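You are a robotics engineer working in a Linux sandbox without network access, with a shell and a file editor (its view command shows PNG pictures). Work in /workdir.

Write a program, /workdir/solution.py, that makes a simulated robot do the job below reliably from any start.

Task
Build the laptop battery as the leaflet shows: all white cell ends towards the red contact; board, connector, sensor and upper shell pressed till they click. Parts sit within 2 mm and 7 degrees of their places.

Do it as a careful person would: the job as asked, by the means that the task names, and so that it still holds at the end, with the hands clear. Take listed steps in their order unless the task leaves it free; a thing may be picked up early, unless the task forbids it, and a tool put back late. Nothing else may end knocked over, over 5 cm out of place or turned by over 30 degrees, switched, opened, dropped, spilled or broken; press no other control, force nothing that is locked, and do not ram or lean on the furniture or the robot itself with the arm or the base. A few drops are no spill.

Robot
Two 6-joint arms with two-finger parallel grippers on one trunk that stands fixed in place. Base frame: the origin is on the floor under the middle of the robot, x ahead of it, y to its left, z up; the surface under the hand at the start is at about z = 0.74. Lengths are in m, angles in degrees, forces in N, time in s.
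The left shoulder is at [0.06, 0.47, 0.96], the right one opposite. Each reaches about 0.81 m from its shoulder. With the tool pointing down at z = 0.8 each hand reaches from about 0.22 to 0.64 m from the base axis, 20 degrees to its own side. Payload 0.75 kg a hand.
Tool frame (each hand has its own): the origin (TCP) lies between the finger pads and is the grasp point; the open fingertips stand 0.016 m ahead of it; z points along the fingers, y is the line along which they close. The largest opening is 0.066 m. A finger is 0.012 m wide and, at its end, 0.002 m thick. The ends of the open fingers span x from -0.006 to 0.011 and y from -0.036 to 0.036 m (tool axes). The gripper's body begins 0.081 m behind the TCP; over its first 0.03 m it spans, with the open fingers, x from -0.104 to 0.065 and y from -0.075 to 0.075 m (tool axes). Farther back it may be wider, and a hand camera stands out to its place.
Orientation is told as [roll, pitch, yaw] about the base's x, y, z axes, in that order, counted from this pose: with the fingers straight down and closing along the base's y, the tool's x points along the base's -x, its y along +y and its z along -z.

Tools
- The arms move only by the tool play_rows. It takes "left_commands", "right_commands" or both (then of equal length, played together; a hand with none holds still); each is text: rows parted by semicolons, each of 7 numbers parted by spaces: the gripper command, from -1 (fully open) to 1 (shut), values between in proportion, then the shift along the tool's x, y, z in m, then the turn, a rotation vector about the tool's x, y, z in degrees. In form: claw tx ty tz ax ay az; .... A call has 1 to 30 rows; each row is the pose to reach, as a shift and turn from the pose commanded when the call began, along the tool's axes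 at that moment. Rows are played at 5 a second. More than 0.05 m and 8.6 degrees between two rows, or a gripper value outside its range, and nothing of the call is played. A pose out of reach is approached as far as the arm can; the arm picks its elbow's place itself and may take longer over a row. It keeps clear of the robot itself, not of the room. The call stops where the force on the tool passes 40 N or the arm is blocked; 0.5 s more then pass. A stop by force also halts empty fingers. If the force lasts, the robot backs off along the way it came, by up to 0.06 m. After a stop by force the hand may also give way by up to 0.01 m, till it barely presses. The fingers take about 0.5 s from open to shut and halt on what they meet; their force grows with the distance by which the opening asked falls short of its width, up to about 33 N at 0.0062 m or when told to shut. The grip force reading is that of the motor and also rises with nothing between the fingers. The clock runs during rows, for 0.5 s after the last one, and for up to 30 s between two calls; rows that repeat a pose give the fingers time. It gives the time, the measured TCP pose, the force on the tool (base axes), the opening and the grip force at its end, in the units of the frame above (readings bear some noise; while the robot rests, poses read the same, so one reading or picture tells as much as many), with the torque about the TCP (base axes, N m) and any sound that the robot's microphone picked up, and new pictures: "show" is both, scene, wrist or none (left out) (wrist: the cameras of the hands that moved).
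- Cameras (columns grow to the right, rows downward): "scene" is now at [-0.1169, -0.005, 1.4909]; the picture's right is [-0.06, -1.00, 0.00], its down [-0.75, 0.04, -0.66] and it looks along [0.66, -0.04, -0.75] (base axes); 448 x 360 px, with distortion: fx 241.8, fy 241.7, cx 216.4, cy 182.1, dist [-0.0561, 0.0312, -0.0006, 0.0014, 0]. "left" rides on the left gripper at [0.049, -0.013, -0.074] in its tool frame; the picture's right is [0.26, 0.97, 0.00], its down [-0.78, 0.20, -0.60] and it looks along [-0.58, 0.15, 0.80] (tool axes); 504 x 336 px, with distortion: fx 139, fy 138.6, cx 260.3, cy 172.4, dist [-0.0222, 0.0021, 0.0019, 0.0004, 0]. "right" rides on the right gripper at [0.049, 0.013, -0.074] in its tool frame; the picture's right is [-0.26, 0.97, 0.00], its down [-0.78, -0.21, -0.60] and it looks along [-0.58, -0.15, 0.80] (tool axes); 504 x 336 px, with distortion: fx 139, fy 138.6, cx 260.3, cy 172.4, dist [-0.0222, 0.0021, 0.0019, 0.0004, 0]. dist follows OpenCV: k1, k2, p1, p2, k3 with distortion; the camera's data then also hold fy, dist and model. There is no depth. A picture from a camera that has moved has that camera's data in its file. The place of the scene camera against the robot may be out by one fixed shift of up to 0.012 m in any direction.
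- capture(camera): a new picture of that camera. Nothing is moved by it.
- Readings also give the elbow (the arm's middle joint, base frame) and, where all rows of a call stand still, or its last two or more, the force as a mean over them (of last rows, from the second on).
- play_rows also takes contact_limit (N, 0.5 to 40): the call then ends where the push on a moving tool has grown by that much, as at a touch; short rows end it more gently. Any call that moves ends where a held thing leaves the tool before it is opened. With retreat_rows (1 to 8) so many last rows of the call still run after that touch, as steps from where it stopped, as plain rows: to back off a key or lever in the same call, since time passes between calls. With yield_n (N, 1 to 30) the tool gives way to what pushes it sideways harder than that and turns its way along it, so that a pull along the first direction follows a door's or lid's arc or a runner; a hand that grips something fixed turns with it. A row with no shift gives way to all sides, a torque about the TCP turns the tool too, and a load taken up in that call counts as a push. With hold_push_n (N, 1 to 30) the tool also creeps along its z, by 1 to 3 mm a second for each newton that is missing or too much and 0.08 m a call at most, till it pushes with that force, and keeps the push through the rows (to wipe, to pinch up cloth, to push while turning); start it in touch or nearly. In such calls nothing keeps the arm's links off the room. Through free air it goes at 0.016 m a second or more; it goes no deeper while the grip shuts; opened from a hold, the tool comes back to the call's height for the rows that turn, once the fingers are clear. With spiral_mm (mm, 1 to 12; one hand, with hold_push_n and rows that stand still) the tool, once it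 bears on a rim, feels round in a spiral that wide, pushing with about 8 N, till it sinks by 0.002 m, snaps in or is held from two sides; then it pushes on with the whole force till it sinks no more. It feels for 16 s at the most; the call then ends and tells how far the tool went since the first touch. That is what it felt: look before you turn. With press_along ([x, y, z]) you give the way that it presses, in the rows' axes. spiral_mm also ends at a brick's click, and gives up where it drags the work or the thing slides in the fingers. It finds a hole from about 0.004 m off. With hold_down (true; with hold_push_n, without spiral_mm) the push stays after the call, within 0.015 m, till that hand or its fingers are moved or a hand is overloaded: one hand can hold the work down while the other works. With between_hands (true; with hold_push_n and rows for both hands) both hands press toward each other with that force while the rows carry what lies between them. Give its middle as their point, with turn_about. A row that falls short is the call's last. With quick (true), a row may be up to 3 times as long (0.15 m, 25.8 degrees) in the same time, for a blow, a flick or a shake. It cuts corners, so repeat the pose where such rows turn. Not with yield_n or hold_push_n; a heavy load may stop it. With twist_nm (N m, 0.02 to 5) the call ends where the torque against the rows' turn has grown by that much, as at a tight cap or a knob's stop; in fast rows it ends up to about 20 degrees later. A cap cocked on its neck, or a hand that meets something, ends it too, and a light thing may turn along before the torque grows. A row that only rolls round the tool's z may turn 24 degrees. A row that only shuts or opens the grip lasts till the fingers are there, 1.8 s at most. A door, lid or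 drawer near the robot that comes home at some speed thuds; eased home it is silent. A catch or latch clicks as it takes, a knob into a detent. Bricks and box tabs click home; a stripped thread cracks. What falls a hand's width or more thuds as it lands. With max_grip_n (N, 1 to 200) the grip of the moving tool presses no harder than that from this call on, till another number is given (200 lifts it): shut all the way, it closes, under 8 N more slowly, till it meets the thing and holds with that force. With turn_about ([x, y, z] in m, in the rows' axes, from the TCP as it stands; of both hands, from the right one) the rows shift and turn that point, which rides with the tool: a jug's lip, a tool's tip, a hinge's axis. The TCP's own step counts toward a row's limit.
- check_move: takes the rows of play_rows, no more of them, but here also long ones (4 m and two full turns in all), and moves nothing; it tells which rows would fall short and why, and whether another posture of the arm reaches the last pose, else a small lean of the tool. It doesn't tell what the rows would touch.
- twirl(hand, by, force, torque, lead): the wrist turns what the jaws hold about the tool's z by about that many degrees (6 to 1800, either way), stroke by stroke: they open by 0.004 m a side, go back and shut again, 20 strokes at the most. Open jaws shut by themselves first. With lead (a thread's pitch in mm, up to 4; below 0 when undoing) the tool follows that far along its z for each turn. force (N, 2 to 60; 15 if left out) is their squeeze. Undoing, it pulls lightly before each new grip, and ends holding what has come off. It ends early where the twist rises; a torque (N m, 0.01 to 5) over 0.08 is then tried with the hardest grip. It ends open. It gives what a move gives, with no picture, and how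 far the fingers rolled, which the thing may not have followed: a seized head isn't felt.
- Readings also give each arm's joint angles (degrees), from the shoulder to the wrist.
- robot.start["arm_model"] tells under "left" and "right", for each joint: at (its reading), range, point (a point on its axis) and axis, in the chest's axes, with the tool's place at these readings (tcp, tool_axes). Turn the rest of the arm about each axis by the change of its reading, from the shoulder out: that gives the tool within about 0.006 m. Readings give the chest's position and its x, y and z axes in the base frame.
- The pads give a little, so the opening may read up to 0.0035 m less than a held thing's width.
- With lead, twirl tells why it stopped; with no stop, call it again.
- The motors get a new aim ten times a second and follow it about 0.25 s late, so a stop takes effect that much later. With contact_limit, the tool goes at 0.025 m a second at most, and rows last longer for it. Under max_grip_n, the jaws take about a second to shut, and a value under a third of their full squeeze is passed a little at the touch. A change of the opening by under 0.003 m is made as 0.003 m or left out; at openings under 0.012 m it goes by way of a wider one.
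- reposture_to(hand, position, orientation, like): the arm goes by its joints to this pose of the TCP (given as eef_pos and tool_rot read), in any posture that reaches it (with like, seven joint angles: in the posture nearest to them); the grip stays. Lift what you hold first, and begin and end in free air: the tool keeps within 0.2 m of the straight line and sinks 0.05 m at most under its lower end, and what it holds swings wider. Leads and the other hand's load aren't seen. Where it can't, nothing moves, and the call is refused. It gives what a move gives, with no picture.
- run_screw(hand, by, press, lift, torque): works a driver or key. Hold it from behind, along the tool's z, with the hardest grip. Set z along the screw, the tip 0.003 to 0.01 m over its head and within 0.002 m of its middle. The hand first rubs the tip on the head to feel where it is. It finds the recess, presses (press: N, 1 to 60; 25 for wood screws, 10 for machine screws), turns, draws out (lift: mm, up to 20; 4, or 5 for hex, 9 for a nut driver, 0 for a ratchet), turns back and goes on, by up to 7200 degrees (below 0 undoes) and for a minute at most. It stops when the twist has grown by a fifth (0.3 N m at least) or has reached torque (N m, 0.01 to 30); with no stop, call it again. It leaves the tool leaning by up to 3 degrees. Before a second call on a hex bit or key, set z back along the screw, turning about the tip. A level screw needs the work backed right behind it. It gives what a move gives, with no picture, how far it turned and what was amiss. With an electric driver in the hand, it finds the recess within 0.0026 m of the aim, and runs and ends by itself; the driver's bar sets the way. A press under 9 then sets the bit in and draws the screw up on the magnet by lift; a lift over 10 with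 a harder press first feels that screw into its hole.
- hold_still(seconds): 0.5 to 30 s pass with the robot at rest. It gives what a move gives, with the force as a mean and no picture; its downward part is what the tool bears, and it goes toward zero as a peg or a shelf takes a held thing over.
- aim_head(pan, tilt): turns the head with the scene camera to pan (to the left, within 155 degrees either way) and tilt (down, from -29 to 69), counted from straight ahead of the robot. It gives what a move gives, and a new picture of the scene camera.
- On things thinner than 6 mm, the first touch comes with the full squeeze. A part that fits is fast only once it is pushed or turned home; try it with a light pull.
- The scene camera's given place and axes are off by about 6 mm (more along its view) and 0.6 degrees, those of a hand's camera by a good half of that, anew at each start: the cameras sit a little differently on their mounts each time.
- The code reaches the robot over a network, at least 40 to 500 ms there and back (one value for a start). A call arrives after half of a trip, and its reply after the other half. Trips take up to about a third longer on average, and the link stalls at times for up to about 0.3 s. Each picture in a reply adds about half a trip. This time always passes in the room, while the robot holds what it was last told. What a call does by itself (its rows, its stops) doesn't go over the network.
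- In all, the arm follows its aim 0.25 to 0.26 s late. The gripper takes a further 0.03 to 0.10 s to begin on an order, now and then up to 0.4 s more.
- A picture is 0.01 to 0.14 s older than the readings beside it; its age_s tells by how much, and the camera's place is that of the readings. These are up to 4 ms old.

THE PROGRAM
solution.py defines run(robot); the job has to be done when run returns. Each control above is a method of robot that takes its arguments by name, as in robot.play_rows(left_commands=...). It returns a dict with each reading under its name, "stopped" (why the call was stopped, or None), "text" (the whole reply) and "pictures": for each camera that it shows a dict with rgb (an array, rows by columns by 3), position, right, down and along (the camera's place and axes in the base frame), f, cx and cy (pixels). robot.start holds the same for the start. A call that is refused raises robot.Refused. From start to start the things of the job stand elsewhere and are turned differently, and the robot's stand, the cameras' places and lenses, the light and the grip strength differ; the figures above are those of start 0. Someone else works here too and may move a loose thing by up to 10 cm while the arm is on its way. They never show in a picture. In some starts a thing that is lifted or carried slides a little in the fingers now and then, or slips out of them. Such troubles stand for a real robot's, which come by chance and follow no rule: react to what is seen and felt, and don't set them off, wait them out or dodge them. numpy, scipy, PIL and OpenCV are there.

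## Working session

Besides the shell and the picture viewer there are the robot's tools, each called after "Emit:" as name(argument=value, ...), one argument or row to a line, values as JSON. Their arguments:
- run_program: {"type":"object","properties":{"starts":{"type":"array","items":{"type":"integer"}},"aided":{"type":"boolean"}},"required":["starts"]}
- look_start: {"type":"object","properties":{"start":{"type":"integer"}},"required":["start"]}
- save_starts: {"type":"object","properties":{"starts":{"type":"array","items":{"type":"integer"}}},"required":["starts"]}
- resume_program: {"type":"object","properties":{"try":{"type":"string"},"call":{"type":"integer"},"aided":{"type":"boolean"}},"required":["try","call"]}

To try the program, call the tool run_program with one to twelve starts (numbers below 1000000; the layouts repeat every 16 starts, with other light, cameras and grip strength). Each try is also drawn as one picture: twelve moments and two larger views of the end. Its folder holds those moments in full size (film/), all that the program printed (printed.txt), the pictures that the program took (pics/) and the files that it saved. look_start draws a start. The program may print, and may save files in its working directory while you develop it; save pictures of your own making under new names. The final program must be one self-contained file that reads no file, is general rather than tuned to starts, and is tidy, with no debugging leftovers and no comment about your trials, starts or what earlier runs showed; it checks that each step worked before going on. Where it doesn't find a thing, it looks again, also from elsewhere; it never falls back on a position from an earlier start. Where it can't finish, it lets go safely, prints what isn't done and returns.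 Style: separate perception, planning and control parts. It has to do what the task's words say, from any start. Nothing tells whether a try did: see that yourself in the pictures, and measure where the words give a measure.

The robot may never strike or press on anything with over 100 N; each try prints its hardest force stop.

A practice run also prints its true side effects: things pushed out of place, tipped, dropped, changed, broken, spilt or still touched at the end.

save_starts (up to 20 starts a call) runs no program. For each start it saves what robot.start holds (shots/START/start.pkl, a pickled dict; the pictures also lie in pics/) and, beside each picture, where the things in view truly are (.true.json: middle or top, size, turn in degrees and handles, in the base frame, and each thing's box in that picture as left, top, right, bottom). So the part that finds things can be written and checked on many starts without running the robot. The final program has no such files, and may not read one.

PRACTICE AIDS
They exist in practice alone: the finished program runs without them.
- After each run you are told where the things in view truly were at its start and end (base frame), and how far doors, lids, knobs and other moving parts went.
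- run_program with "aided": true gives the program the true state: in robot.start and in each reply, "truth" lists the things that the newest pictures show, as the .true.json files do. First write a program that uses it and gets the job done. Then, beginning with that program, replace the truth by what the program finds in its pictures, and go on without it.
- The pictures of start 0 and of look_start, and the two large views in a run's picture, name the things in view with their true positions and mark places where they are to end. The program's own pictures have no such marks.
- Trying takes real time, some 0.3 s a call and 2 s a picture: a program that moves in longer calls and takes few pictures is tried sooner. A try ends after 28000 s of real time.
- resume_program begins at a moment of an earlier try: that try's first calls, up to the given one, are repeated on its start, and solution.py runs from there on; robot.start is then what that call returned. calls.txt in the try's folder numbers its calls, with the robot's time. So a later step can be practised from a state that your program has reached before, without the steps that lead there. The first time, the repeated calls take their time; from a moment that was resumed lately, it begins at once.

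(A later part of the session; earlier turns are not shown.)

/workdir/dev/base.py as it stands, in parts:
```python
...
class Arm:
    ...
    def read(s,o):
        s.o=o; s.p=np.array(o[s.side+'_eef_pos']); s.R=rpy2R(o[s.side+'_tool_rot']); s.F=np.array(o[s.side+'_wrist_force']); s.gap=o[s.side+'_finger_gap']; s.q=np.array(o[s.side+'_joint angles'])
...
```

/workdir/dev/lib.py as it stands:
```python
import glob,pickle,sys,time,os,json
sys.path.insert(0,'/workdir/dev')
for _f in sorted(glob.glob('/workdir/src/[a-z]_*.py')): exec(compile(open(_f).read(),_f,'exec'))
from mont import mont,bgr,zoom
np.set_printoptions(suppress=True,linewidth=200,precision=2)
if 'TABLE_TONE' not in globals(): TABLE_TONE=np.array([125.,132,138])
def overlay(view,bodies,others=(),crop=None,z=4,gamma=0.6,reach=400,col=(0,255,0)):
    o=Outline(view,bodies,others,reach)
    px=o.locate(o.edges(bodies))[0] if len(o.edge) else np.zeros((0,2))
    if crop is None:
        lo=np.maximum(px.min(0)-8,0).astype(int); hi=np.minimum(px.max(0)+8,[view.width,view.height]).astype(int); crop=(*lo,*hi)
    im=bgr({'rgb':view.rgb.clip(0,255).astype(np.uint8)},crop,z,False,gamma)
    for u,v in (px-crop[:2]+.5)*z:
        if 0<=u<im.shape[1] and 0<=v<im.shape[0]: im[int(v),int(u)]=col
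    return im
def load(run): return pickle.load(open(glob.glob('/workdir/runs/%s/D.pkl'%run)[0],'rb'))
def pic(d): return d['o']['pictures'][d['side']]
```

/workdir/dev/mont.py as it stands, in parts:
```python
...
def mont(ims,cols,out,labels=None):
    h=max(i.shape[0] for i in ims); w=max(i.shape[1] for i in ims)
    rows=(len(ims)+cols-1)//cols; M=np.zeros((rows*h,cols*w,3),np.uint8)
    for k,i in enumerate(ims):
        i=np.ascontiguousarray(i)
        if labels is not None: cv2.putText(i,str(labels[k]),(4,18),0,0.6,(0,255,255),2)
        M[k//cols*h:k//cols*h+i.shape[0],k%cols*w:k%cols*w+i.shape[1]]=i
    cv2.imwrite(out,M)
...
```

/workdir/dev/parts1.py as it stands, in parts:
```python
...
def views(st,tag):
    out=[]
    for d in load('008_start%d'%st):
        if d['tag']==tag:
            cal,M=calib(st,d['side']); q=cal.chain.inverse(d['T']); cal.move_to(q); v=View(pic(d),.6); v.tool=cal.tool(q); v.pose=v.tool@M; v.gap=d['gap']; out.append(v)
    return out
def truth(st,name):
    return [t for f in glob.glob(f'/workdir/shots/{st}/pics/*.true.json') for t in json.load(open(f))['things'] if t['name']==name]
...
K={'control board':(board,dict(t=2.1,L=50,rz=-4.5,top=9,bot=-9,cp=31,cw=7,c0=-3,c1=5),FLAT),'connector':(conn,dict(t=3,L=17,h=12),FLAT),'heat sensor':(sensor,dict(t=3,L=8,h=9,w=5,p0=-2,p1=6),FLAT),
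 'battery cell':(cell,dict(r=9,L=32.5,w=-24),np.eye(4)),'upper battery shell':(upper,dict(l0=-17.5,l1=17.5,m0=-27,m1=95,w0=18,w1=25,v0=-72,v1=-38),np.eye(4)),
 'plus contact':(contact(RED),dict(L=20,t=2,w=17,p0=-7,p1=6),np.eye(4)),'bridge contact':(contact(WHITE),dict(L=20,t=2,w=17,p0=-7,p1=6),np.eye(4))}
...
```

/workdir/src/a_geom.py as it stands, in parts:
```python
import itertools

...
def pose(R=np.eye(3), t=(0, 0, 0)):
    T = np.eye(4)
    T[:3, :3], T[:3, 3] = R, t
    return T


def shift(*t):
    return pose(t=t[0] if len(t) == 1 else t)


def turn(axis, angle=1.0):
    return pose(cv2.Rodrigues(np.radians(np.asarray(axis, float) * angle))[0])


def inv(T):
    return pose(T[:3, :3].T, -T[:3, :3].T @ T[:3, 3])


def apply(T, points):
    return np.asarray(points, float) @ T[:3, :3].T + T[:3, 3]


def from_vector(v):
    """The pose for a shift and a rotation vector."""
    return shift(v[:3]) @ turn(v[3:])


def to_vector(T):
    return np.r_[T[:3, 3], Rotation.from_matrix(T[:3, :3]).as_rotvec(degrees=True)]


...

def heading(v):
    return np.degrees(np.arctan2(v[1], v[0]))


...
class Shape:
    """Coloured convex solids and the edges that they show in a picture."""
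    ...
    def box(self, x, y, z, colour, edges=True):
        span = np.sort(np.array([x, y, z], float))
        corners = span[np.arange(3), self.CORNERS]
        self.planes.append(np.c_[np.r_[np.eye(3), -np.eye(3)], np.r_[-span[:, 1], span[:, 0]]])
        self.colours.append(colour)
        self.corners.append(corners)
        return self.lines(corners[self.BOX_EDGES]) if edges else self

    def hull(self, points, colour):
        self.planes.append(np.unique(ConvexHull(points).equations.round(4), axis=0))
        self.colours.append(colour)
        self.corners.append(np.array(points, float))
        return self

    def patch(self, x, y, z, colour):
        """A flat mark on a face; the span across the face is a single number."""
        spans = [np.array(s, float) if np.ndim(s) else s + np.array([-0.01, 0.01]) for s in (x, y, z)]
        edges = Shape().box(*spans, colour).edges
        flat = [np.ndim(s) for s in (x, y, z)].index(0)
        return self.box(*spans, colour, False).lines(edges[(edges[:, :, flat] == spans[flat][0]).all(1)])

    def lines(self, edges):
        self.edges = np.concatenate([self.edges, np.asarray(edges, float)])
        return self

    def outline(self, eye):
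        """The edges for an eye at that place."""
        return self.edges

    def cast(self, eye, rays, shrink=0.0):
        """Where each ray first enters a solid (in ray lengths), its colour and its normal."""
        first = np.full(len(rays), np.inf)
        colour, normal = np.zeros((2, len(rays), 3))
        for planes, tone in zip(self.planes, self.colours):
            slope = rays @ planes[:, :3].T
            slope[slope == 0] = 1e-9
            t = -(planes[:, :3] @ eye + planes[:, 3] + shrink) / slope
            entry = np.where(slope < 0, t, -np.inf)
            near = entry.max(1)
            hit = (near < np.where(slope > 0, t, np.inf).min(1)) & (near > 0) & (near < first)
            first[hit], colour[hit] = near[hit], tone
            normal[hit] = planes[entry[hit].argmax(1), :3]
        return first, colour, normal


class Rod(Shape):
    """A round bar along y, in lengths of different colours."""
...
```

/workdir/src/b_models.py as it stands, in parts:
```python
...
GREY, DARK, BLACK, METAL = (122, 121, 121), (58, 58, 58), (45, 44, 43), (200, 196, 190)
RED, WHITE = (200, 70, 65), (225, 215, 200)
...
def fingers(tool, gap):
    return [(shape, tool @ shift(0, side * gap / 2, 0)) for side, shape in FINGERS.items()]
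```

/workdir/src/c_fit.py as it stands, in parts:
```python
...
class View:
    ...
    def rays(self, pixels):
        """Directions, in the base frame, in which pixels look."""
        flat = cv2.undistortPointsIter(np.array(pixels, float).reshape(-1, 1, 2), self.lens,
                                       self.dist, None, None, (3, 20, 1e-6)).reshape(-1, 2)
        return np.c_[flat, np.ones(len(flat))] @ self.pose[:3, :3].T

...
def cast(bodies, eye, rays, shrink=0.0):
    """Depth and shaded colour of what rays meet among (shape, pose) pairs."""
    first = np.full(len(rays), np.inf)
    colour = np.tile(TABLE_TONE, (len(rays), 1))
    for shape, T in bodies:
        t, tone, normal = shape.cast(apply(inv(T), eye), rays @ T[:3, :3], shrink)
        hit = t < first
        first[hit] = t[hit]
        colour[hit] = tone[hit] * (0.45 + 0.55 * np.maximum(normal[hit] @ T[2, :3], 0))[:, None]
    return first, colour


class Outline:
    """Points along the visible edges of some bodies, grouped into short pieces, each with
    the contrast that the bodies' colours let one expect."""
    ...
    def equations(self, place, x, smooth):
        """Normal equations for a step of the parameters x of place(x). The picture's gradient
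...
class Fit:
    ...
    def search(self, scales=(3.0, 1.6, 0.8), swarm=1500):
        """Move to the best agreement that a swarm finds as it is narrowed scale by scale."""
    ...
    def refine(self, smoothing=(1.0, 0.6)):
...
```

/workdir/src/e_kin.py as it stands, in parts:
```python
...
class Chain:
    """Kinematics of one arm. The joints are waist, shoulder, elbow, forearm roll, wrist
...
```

View /workdir/v/a.png

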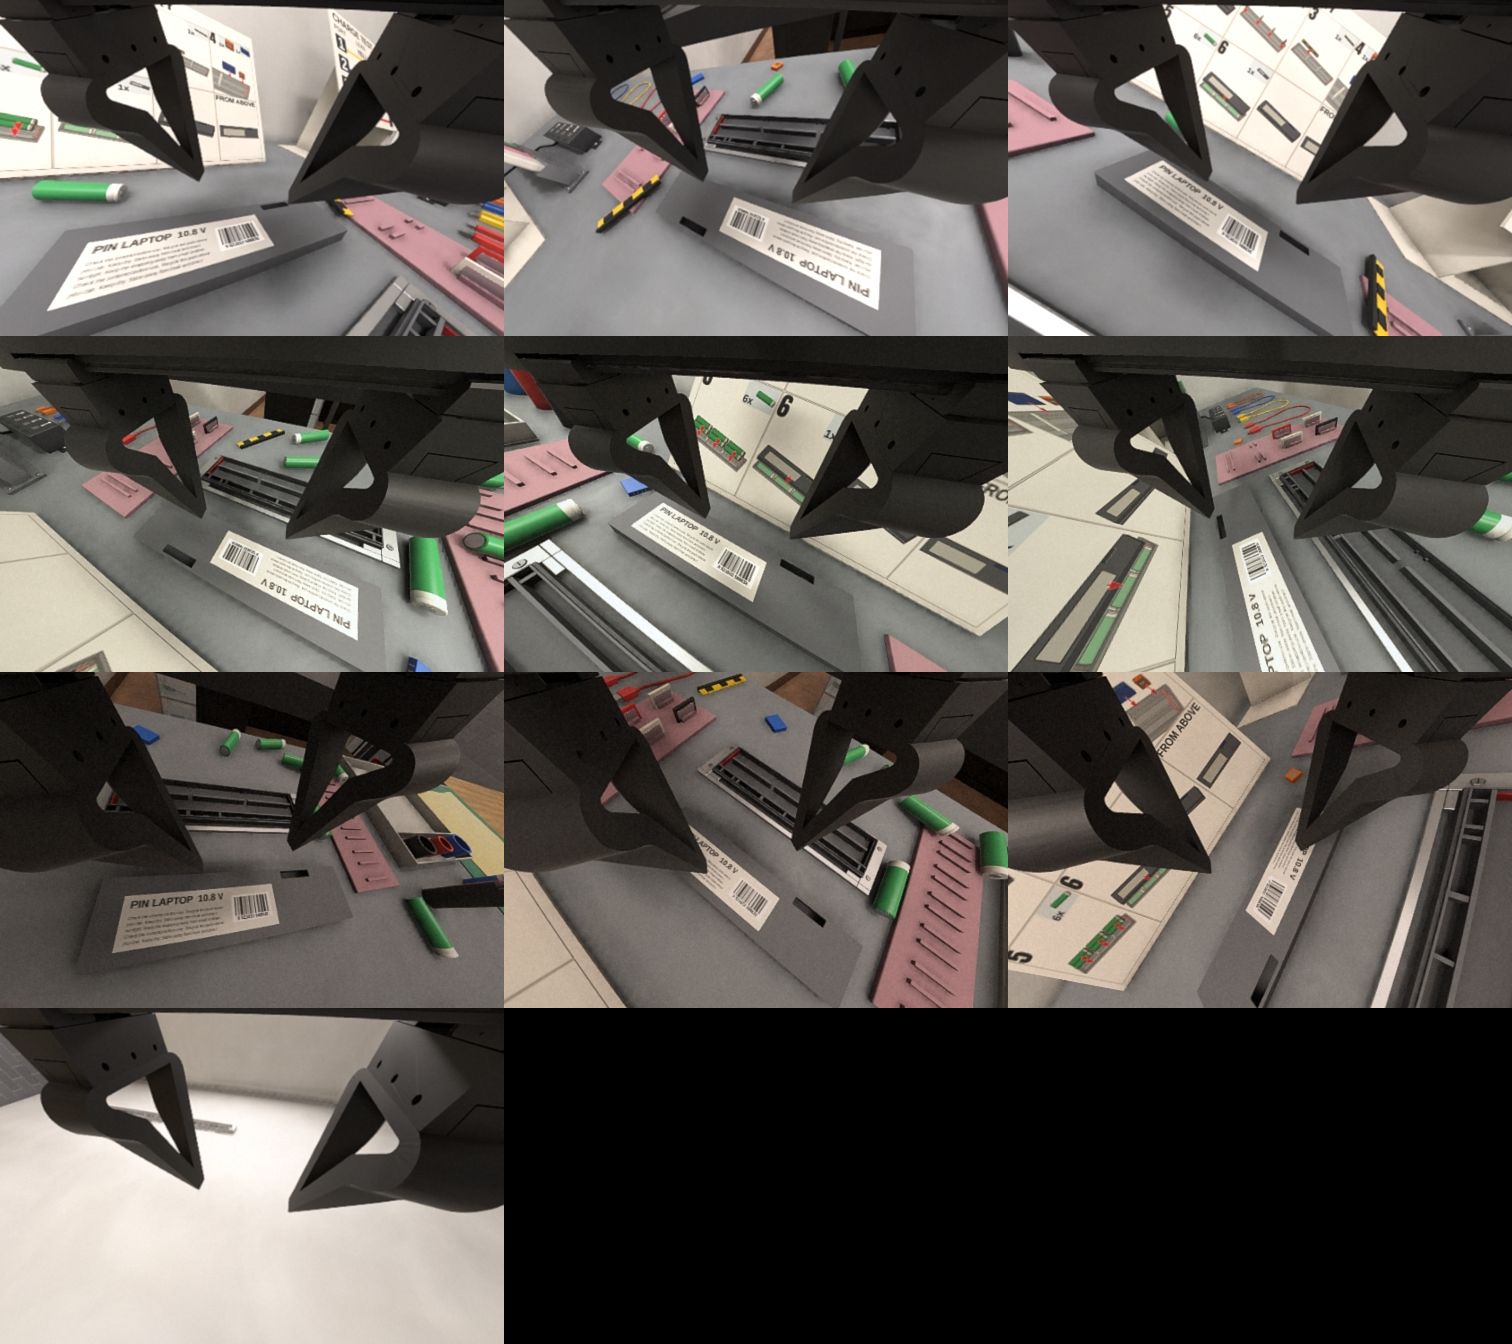

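```bash
cd /workdir && cat >> src/b_models.py <<'E'


def grey(tone):
    return tone, tone, tone


def shell_shape():
    """The lower shell; its origin is on the table under its middle."""
    shape = Shape().box((-28, 15.75), (-112, 112), (0, 2.05), grey(108), False)
    shape.box((15.75, 28), (-112, 112), (0, 2.05), grey(52), False)
    shape.box((28, 34), (-112, 112), (-1, 0), grey(75), False)
    for k in (-1, 1):
        shape.box((k * 26.65, k * 28), (-112, 112), (0, 9), grey(105), False)
        shape.box((-28, 28), (k * 110.65, k * 112), (0, 9), grey(105), False)
        shape.box((k * 25, k * 26.65), (-110.65, 110.65), (0, 11.1), grey(112), False)
        shape.box((-26.65, 26.65), (k * 109.1, k * 110.65), (0, 11.1), grey(112), False)
        shape.box((-25, 15.75), (k * 107.55, k * 109.1), (2.05, 8.25), DARK if k > 0 else RED)
    for x, y, z in (28, 112, (0, 9)), (26.65, 110.65, (9, 11.1)), (25, 109.1, (2.05, 11.1)):
        shape.lines(Shape().box((-x, x), (-y, y), z, GREY).edges)
    shape.box((15.75, 18), (-109.1, 109.1), (2.05, 11), GREY)
    for y in (-102.2, -99.45), (-82.75, -79.95), (-75.15, -72.4), (-37.7, -34), (-2.1, 0.6), (101.45, 104.2):
        shape.box((18, 25), y, (2.05, 9.7), grey(110))
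    for y in (-70, 0, 70):
        shape.box((-6.1, -3.1), (y - 32.65, y + 32.65), (2.05, 10.5), grey(135))
        for k, x in itertools.product((-1, 1), ((-25, -23.2), (13.95, 15.75))):
            shape.box(x, (y + k * 32.65, y + k * 31.1), (2.05, 4), grey(70))
    return shape


def nest_shape():
    shape = Shape().box((34.15, 39.55), (-113, 113), (0, 4.25), METAL)
    for k in (-1, 1):
        for x in (-34.15, 34.15), (34.15, 39.55):
            shape.box(x, (k * 113, k * 128), (0, 4.25), METAL)
        for x in (-34.15, -28.87), (28.87, 34.15):
            shape.box(x, (k * 96.3, k * 113), (0, 4.25), METAL)
    return shape


SHELL, NEST = shell_shape(), nest_shape()
E
cat > dev/t.py <<'E'
from lib import *
import parts1
from parts1 import *
name='upper battery shell'
def upper(g): return Shape().box((-28,28),(-112,112),(-7.5,7.5),(112,112,114)).patch((g.l0,g.l1),(g.m0,g.m1),7.5,(235,230,225)).patch((g.w0,g.w1),(g.v0,g.v1),7.5,(45,45,45))
P=dict(l0=-19.5,l1=15,m0=-26.6,m1=94.7,w0=18,w1=25.2,v0=-72.4,v1=-37.7); N=list(P); p0=np.array(list(P.values())); mk=lambda d:upper(type('P',(),dict(zip(N,p0+d)))); sh=mk(0*p0)
S=[]
for st in (1,6,8):
    t=truth(st,name)[0]; T0=shift(np.array(t['centre'])*1000)@turn(Z,t['yaw']+90)
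    for v in views(st,name):
        H=fingers(v.tool,v.gap)
        f=Fit([(v,lambda x:[(sh,T0@from_vector(x))],H)],[4,4,2,1,1,2]).search().refine(); print(st,f.x,f.agreement)
        S.append([v,T0@from_vector(f.x),H])
mont([overlay(s[0],[(sh,s[1])],s[2],crop=(0,0,504,220),z=2,col=(255,0,255),gamma=.7) for s in S[:8]],2,'v/a.png')
E
dev/py dev/t.py
```

```text
1 [ 2.09  0.9  -0.83 -0.43 -0.67  0.16] 0.6678911631182499
1 [ 0.1  -0.99 -0.07 -0.78 -0.1   0.55] 0.5695716119865623
1 [ 1.34  0.47 -0.48 -0.51 -0.32  0.24] 0.6741227957033233
6 [-1.08  0.7  -0.44 -1.37  0.09  0.25] 0.5354729009185583
6 [-0.63  1.47 -0.91 -0.8   0.5  -0.33] 0.5998430484384504
6 [-0.52  0.15 -1.54 -0.65 -1.78 -0.09] 0.5232117169980799
8 [-1.47 -1.16 -0.12 -0.83 -0.35  0.21] 0.49877356497169784
8 [-0.37  0.01  0.83 -0.73 -1.2   0.27] 0.47740856662831
8 [ 0.7   1.41  1.72  0.18 -0.74 -0.12] 0.6169604897582369
```

View /workdir/v/a.png

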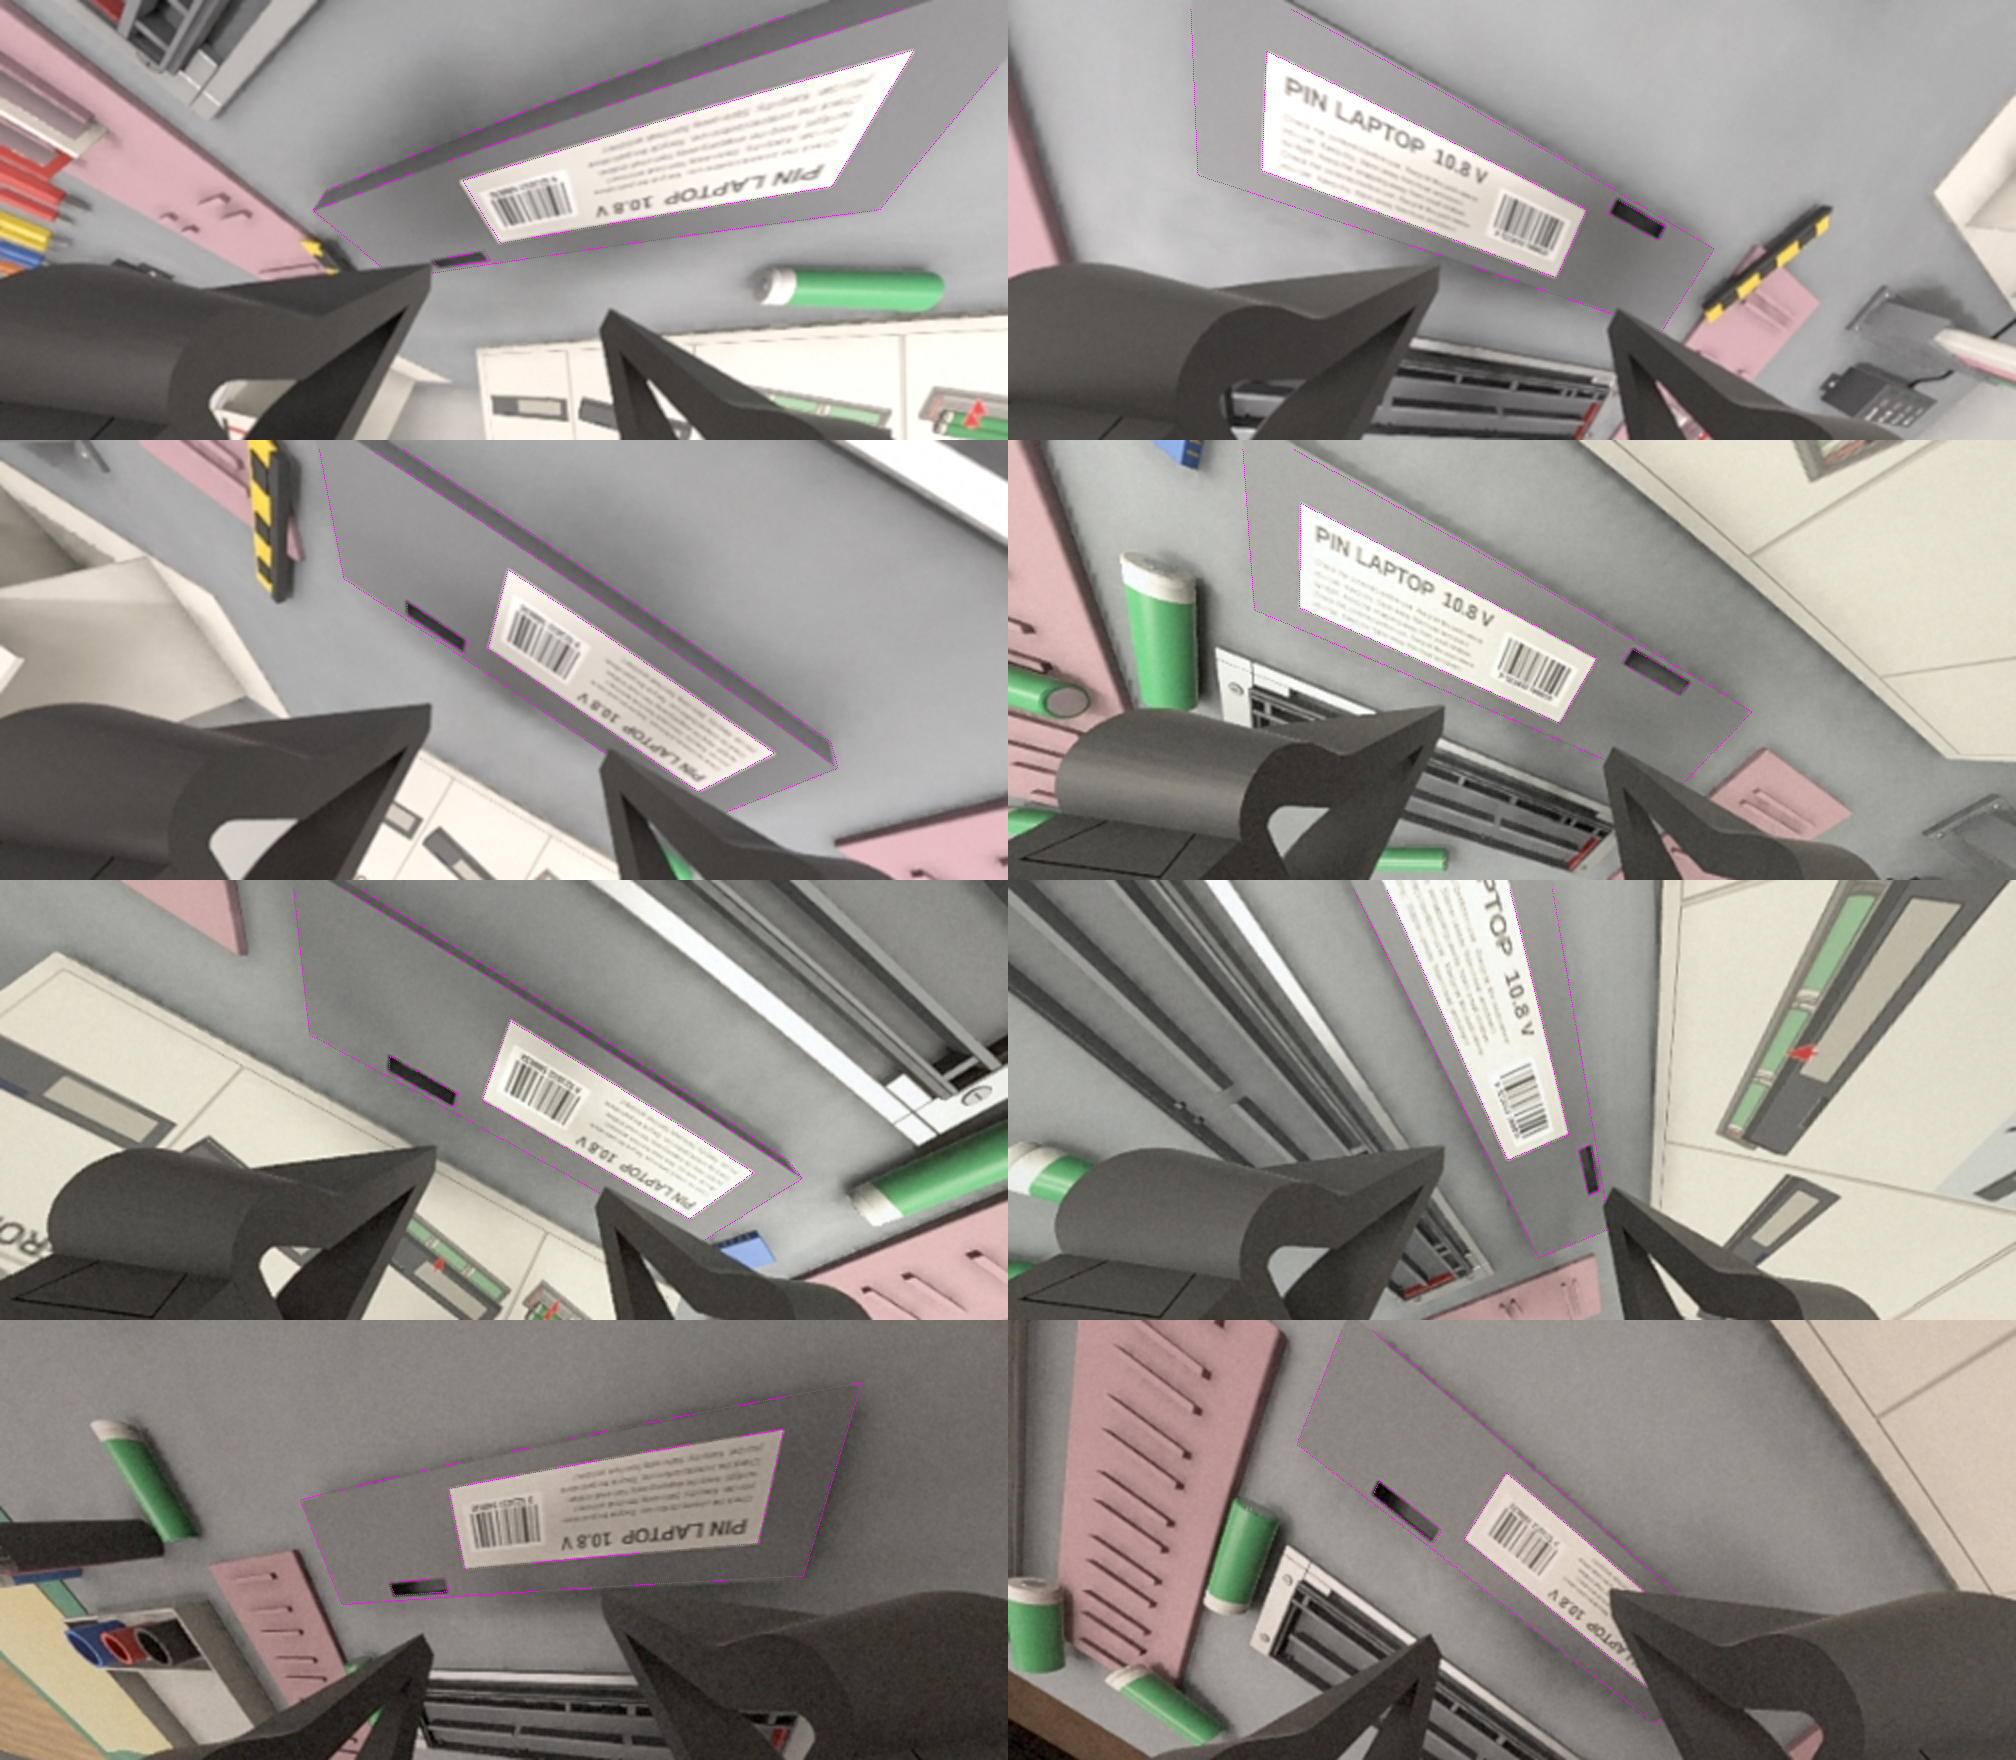

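```bash
cd /workdir && cat >> dev/t.py <<'E'
d=np.zeros(len(N)); pr=np.ones(len(N))
for it in range(8):
    Hs=np.diag(pr*1.); g=-pr*d; st=[]
    for s in S:
        v,T,H=s[:3]; pl=lambda y:[(mk(d+y[6:]),T@from_vector(y[:6]))]; y=np.zeros(6+len(N))
        h,gg=Outline(v,pl(y),H).equations(pl,y,.6); A=np.linalg.inv(h[:6,:6]+np.eye(6)); Hs+=h[6:,6:]-h[6:,:6]@A@h[:6,6:]; g+=gg[6:]-h[6:,:6]@A@gg[:6]; st.append((A,h[:6,6:],gg[:6]))
    step=np.linalg.solve(Hs,g); d+=step*1.3
    for s,(A,h,gg) in zip(S,st): s[1]=s[1]@from_vector(1.3*A@(gg-h@step))
    print((p0+d).round(2),np.sqrt(np.diag(np.linalg.inv(Hs))))
E
dev/py dev/t.py | tail -8; sed -i 's/K={/K={/' dev/parts1.py; dev/py dev/parts1.py 2>&1 | grep -v rms | cut -c1-200
```

```text
[-20.2   13.98 -25.25  95.18  17.75  25.4  -72.48 -37.8 ] [0.03 0.05 0.17 0.08 0.08 0.09 0.25 0.27]
[-19.99  14.26 -25.53  95.12  17.81  25.29 -72.44 -37.65] [0.03 0.04 0.15 0.07 0.07 0.08 0.2  0.2 ]
[-20.09  14.12 -25.36  95.16  17.77  25.33 -72.38 -37.65] [0.03 0.04 0.14 0.07 0.07 0.08 0.2  0.2 ]
[-20.04  14.19 -25.46  95.14  17.8   25.32 -72.43 -37.69] [0.03 0.04 0.14 0.07 0.07 0.08 0.2  0.19]
[-20.06  14.15 -25.4   95.15  17.78  25.32 -72.4  -37.66] [0.03 0.04 0.14 0.07 0.07 0.08 0.2  0.19]
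[-20.05  14.17 -25.44  95.15  17.79  25.32 -72.42 -37.68] [0.03 0.04 0.14 0.07 0.07 0.08 0.2  0.19]
[-20.06  14.16 -25.42  95.15  17.78  25.32 -72.41 -37.66] [0.03 0.04 0.14 0.07 0.07 0.08 0.2  0.19]
[-20.06  14.17 -25.43  95.15  17.79  25.32 -72.42 -37.67] [0.03 0.04 0.14 0.07 0.07 0.08 0.2  0.19]
connector [(1, 3, 0.48), (1, 3, 0.5), (1, 3, 0.45), (6, 3, 0.44), (6, 1, 0.3), (6, 3, 0.48), (8, 1, 0.4), (8, 3, 0.34), (8, 1, 0.3)] 
connector {'t': 3.0, 'L': 16.99, 'h': 12.0}
heat sensor [(1, 3, 0.51), (1, 3, 0.42), (1, 3, 0.35), (6, 3, 0.48), (6, 3, 0.4), (6, 3, 0.4), (8, 3, 0.52), (8, 3, 0.49), (8, 3, 0.43)] 
heat sensor {'t': 3.0, 'L': 8.05, 'h': 9.3, 'w': 4.89, 'p0': -2.44, 'p1': 5.59}
upper battery shell [(1, 1, 0.47), (1, 1, 0.58), (1, 1, 0.49), (6, 1, 0.49), (6, 1, 0.45), (6, 1, 0.57), (8, 1, 0.53), (8, 1, 0.5), (8, 1, 0.53)] 
upper battery shell {'l0': -19.52, 'l1': 15.09, 'm0': -26.58, 'm1': 94.67, 'w0': 18.43, 'w1': 25.91, 'v0': -73.01, 'v1': -38.67}
control board [(1, 3, 0.34), (1, 3, 0.36), (1, 3, 0.59), (6, 3, 0.28), (6, 3, 0.55), (6, 3, 0.57), (8, 1, 0.37), (8, 3, 0.44), (8, 1, 0.33)] 
control board {'t': 2.0, 'L': 49.85, 'rz': -4.55, 'top': 8.84, 'bot': -9.69, 'cp': 31.84, 'cw': 7.01, 'c0': -2.72, 'c1': 5.85}
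battery cell [(1, 1, 0.37), (1, 3, 0.23), (6, 1, 0.34), (6, 1, 0.24), (8, 1, 0.31), (8, 1, 0.15), (8, 1, 0.31), (8, 1, 0.28)] 
battery cell {'r': 8.87, 'L': 32.53, 'w': -23.73}
plus contact [(1, 3, 0.32), (1, 3, 0.16), (6, 1, 0.25), (6, 1, 0.29), (8, 3, 0.25), (8, 1, 0.27)] 
plus contact {'L': 20.01, 't': 2.02, 'w': 16.96, 'p0': -6.77, 'p1': 5.4}
bridge contact [(1, 1, 0.44), (1, 3, 0.47), (6, 1, 0.45), (6, 1, 0.36), (8, 1, 0.27), (8, 1, 0.4)] 
bridge contact {'L': 20.02, 't': 2.07, 'w': 16.41, 'p0': -6.82, 'p1': 5.06}
```

```bash
cd /workdir && cat >> src/b_models.py <<'E'
SHELL_SOLID = Shape().box((-28, 28), (-112, 112), (0, 11.1), GREY).box((-34, 39.5), (-128, 128), (0, 4.25), GREY)
FLOOR, RIM = 2.05, 11.1


class Kind:
    """A kind of part: its looks, its half sizes, its places in the lower shell (x, y, turn),
    and the turns of it that change nothing."""

    def __init__(self, name, shape, half, places, alike=(np.eye(4),), base=FLOOR):
        self.name, self.shape, self.half, self.alike = name, shape, np.array(half, float), np.array(alike)
        self.places = [shift(x, y, base + half[2]) @ turn(Z, angle) for x, y, angle in places]
        self.corners = (2 * Shape.CORNERS - 1) * self.half
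        self.solid = Shape().hull(np.concatenate(shape.corners), GREY)


def contact(name, colour, places):
    shape = Shape().box((-2, 2), (-20, 20), (-9, 9), colour)
    for k in (-1, 1):
        shape.patch(2 * k, (-16.8, 16.8), (-6.8, 5.3), 0.4 * np.array(colour) + 85)
    return Kind(name, shape, (2, 20, 9), [(-4.6, y, 90) for y in places], (np.eye(4), turn(Z, 180)))


def board_shape():
    shape = Shape().box((-2, 2), (-50, 50), (-4.5, 9), (205, 175, 55)).box((-3, 3), (-50, 50), (-9, -4.5), grey(68))
    for y in (-32, 0, 32):
        shape.patch(-2, (y - 7, y + 7), (-2.7, 5.8), grey(78))
    return shape


MINUS = contact("minus contact", grey(50), [105])
BRIDGE = contact("bridge contact", WHITE, [35, -35])
PLUS = contact("plus contact", RED, [-105])
BOARD = Kind("control board", board_shape(), (2, 50, 9), [(21.5, 51.0, 0)])
CONNECTOR = Kind("connector", Shape().box((-3, 3), (-17, 17), (-12, 12), (80, 115, 195)), (3, 17, 12),
                 [(21.5, -55.05, 0)], (np.eye(4), turn(Z, 180)))
SENSOR = Kind("heat sensor", Shape().box((-3, 3), (-8, 8), (-9, 9), (230, 130, 60))
              .patch(-3, (-4.9, 4.9), (-2.4, 5.6), (190, 185, 180)), (3, 8, 9), [(21.5, -91.1, 0)])
CELL = Kind("battery cell", Rod(9, (-32.5, -23.7, 32.5), (WHITE, (65, 155, 90))), (9, 32.5, 9),
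            [(x, y, 0) for x in (6.35, -15.55) for y in (70, 0, -70)], [turn(Y, a) for a in range(0, 360, 10)])
LID = Kind("upper battery shell", Shape().box((-28, 28), (-112, 112), (-7.5, 7.5), grey(114))
           .patch((-20.05, 14.15), (-25.4, 95.15), 7.5, (235, 230, 225))
           .patch((17.8, 25.3), (-72.4, -37.7), 7.5, BLACK), (28, 112, 7.5), [(0, 0, 0)], base=9.0)
CONTACTS = MINUS, BRIDGE, PLUS
KINDS = *CONTACTS, BOARD, CONNECTOR, SENSOR, CELL, LID
E
python3 - <<'E'
import re
s=open('/workdir/src/a_geom.py').read()
s=s.replace('''def inv(T):
    return pose(T[:3, :3].T, -T[:3, :3].T @ T[:3, 3])


def apply(T, points):
    return np.asarray(points, float) @ T[:3, :3].T + T[:3, 3]
''','''def inv(T):
    return np.linalg.inv(T)


def apply(T, points):
    """Points moved by a pose, or by each of a stack of poses."""
    offset = T[:3, 3] if T.ndim == 2 else T[..., None, :3, 3]
    return np.asarray(points, float) @ np.swapaxes(T[..., :3, :3], -1, -2) + offset
''')
s=s.replace('''    def cast(self, eye, rays, shrink=0.0):
        """Where each ray''','''    def clearance(self, points):
        """At least how far points lie outside the solids."""
        return np.min([(points @ planes[:, :3].T + planes[:, 3]).max(-1) for planes in self.planes], 0)

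    def cast(self, eye, rays, shrink=0.0):
        """Where each ray''')
s=s.replace('''    def outline(self, eye):
        """The edges for an eye''','''    @functools.cached_property
    def radius(self):
        return np.linalg.norm(np.concatenate(self.corners), axis=1).max()

    def outline(self, eye):
        """The edges for an eye''')
s=s.replace('import itertools','import functools\nimport itertools')
s=s.replace('''def heading(v):''','''def between(A, B, step=30.0, angle=6.0):
    """Poses along the straight way from A to B, without A."""
    v = to_vector(inv(A) @ B)
    count = int(max(np.linalg.norm(v[:3]) / step, np.linalg.norm(v[3:]) / angle)) + 1
    return [A @ from_vector(v * k / count) for k in range(1, count + 1)]


def swing(a, b):
    """The least turn that takes direction a to direction b."""
    axis = np.cross(a, b)
    return turn(axis / (np.linalg.norm(axis) + 1e-12), np.degrees(np.arctan2(np.linalg.norm(axis), a @ b)))


def heading(v):''')
open('/workdir/src/a_geom.py','w').write(s)
s=open('/workdir/src/c_fit.py').read()
s=s.replace('''    for shape, T in bodies:
        t, tone, normal = shape.cast(apply(inv(T), eye), rays @ T[:3, :3], shrink)
        hit = t < first
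        first[hit] = t[hit]
        colour[hit] = tone[hit] * (0.45 + 0.55 * np.maximum(normal[hit] @ T[2, :3], 0))[:, None]
    return first, colour
''','''    for shape, T in bodies:
        centre = T[:3, 3] - eye
        near = np.flatnonzero(centre @ centre - (rays @ centre) ** 2 / (rays ** 2).sum(1) < shape.radius ** 2)
        if len(near):
            t, tone, normal = shape.cast(-centre @ T[:3, :3], rays[near] @ T[:3, :3], shrink)
            hit = t < first[near]
            first[near[hit]] = t[hit]
            colour[near[hit]] = tone[hit] * (0.45 + 0.55 * np.maximum(normal[hit] @ T[2, :3], 0))[:, None]
    return first, colour
''')
open('/workdir/src/c_fit.py','w').write(s)
E
cat > dev/t.py <<'E'
from lib import *
D=load('009_start1'); ch=Chain([60,-470,960])
C=np.array([d[0] for d in D]); M=np.array([d[1] for d in D]); way=np.zeros(6); W=[]
for i in range(len(D)):
    if i: 
        st=C[i]-C[i-1]; way=np.where(abs(st)>.01,np.sign(st),way)
    W.append(way)
W=np.array(W)
for a in range(4):
    s=slice(39*a+1,39*a+39); print(M[39*a])
    for j in range(6):
        A=np.c_[np.ones(38),W[s,j],W[s,1] if j==2 else W[s,2] if j==1 else 0*W[s,1]]; y=(C-M)[s,j]; x=np.linalg.lstsq(A,y,rcond=None)[0]; print('  ',j,x,np.std(y-A@x).round(2))
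E
dev/py dev/t.py
```

```text
[ 46.66  50.09  46.73  -0.17  84.67 -43.21]
   0 [-0.01  0.01  0.  ] 0.14
   1 [-1.39  0.98 -0.05] 0.21
   2 [-0.35  0.36 -0.2 ] 0.36
   3 [0.13 0.17 0.  ] 0.1
   4 [-0.06  0.23  0.  ] 0.24
   5 [-0.03  0.12  0.  ] 0.14
[ 47.42  45.55  64.96   8.88  43.11 -37.63]
   0 [0.01 0.03 0.  ] 0.1
   1 [-1.34  0.92 -0.05] 0.11
   2 [-0.35  0.46 -0.16] 0.2
   3 [0.09 0.09 0.  ] 0.14
   4 [-0.18  0.27  0.  ] 0.23
   5 [0.05 0.16 0.  ] 0.18
[ 32.09   7.05 124.07   0.1   49.96  72.02]
   0 [0.02 0.07 0.  ] 0.1
   1 [-0.64  0.55 -0.07] 0.1
   2 [-0.39  0.44 -0.06] 0.16
   3 [-0.    0.12  0.  ] 0.12
   4 [-0.04  0.19  0.  ] 0.17
   5 [0.07 0.11 0.  ] 0.21
[25.81 44.95 63.56 -3.93 43.23 28.27]
   0 [0.05 0.06 0.  ] 0.1
   1 [-1.3   0.93  0.  ] 0.13
   2 [-0.51  0.33 -0.14] 0.21
   3 [-0.04  0.07  0.  ] 0.15
   4 [-0.15  0.21  0.  ] 0.25
   5 [0.04 0.15 0.  ] 0.19
```

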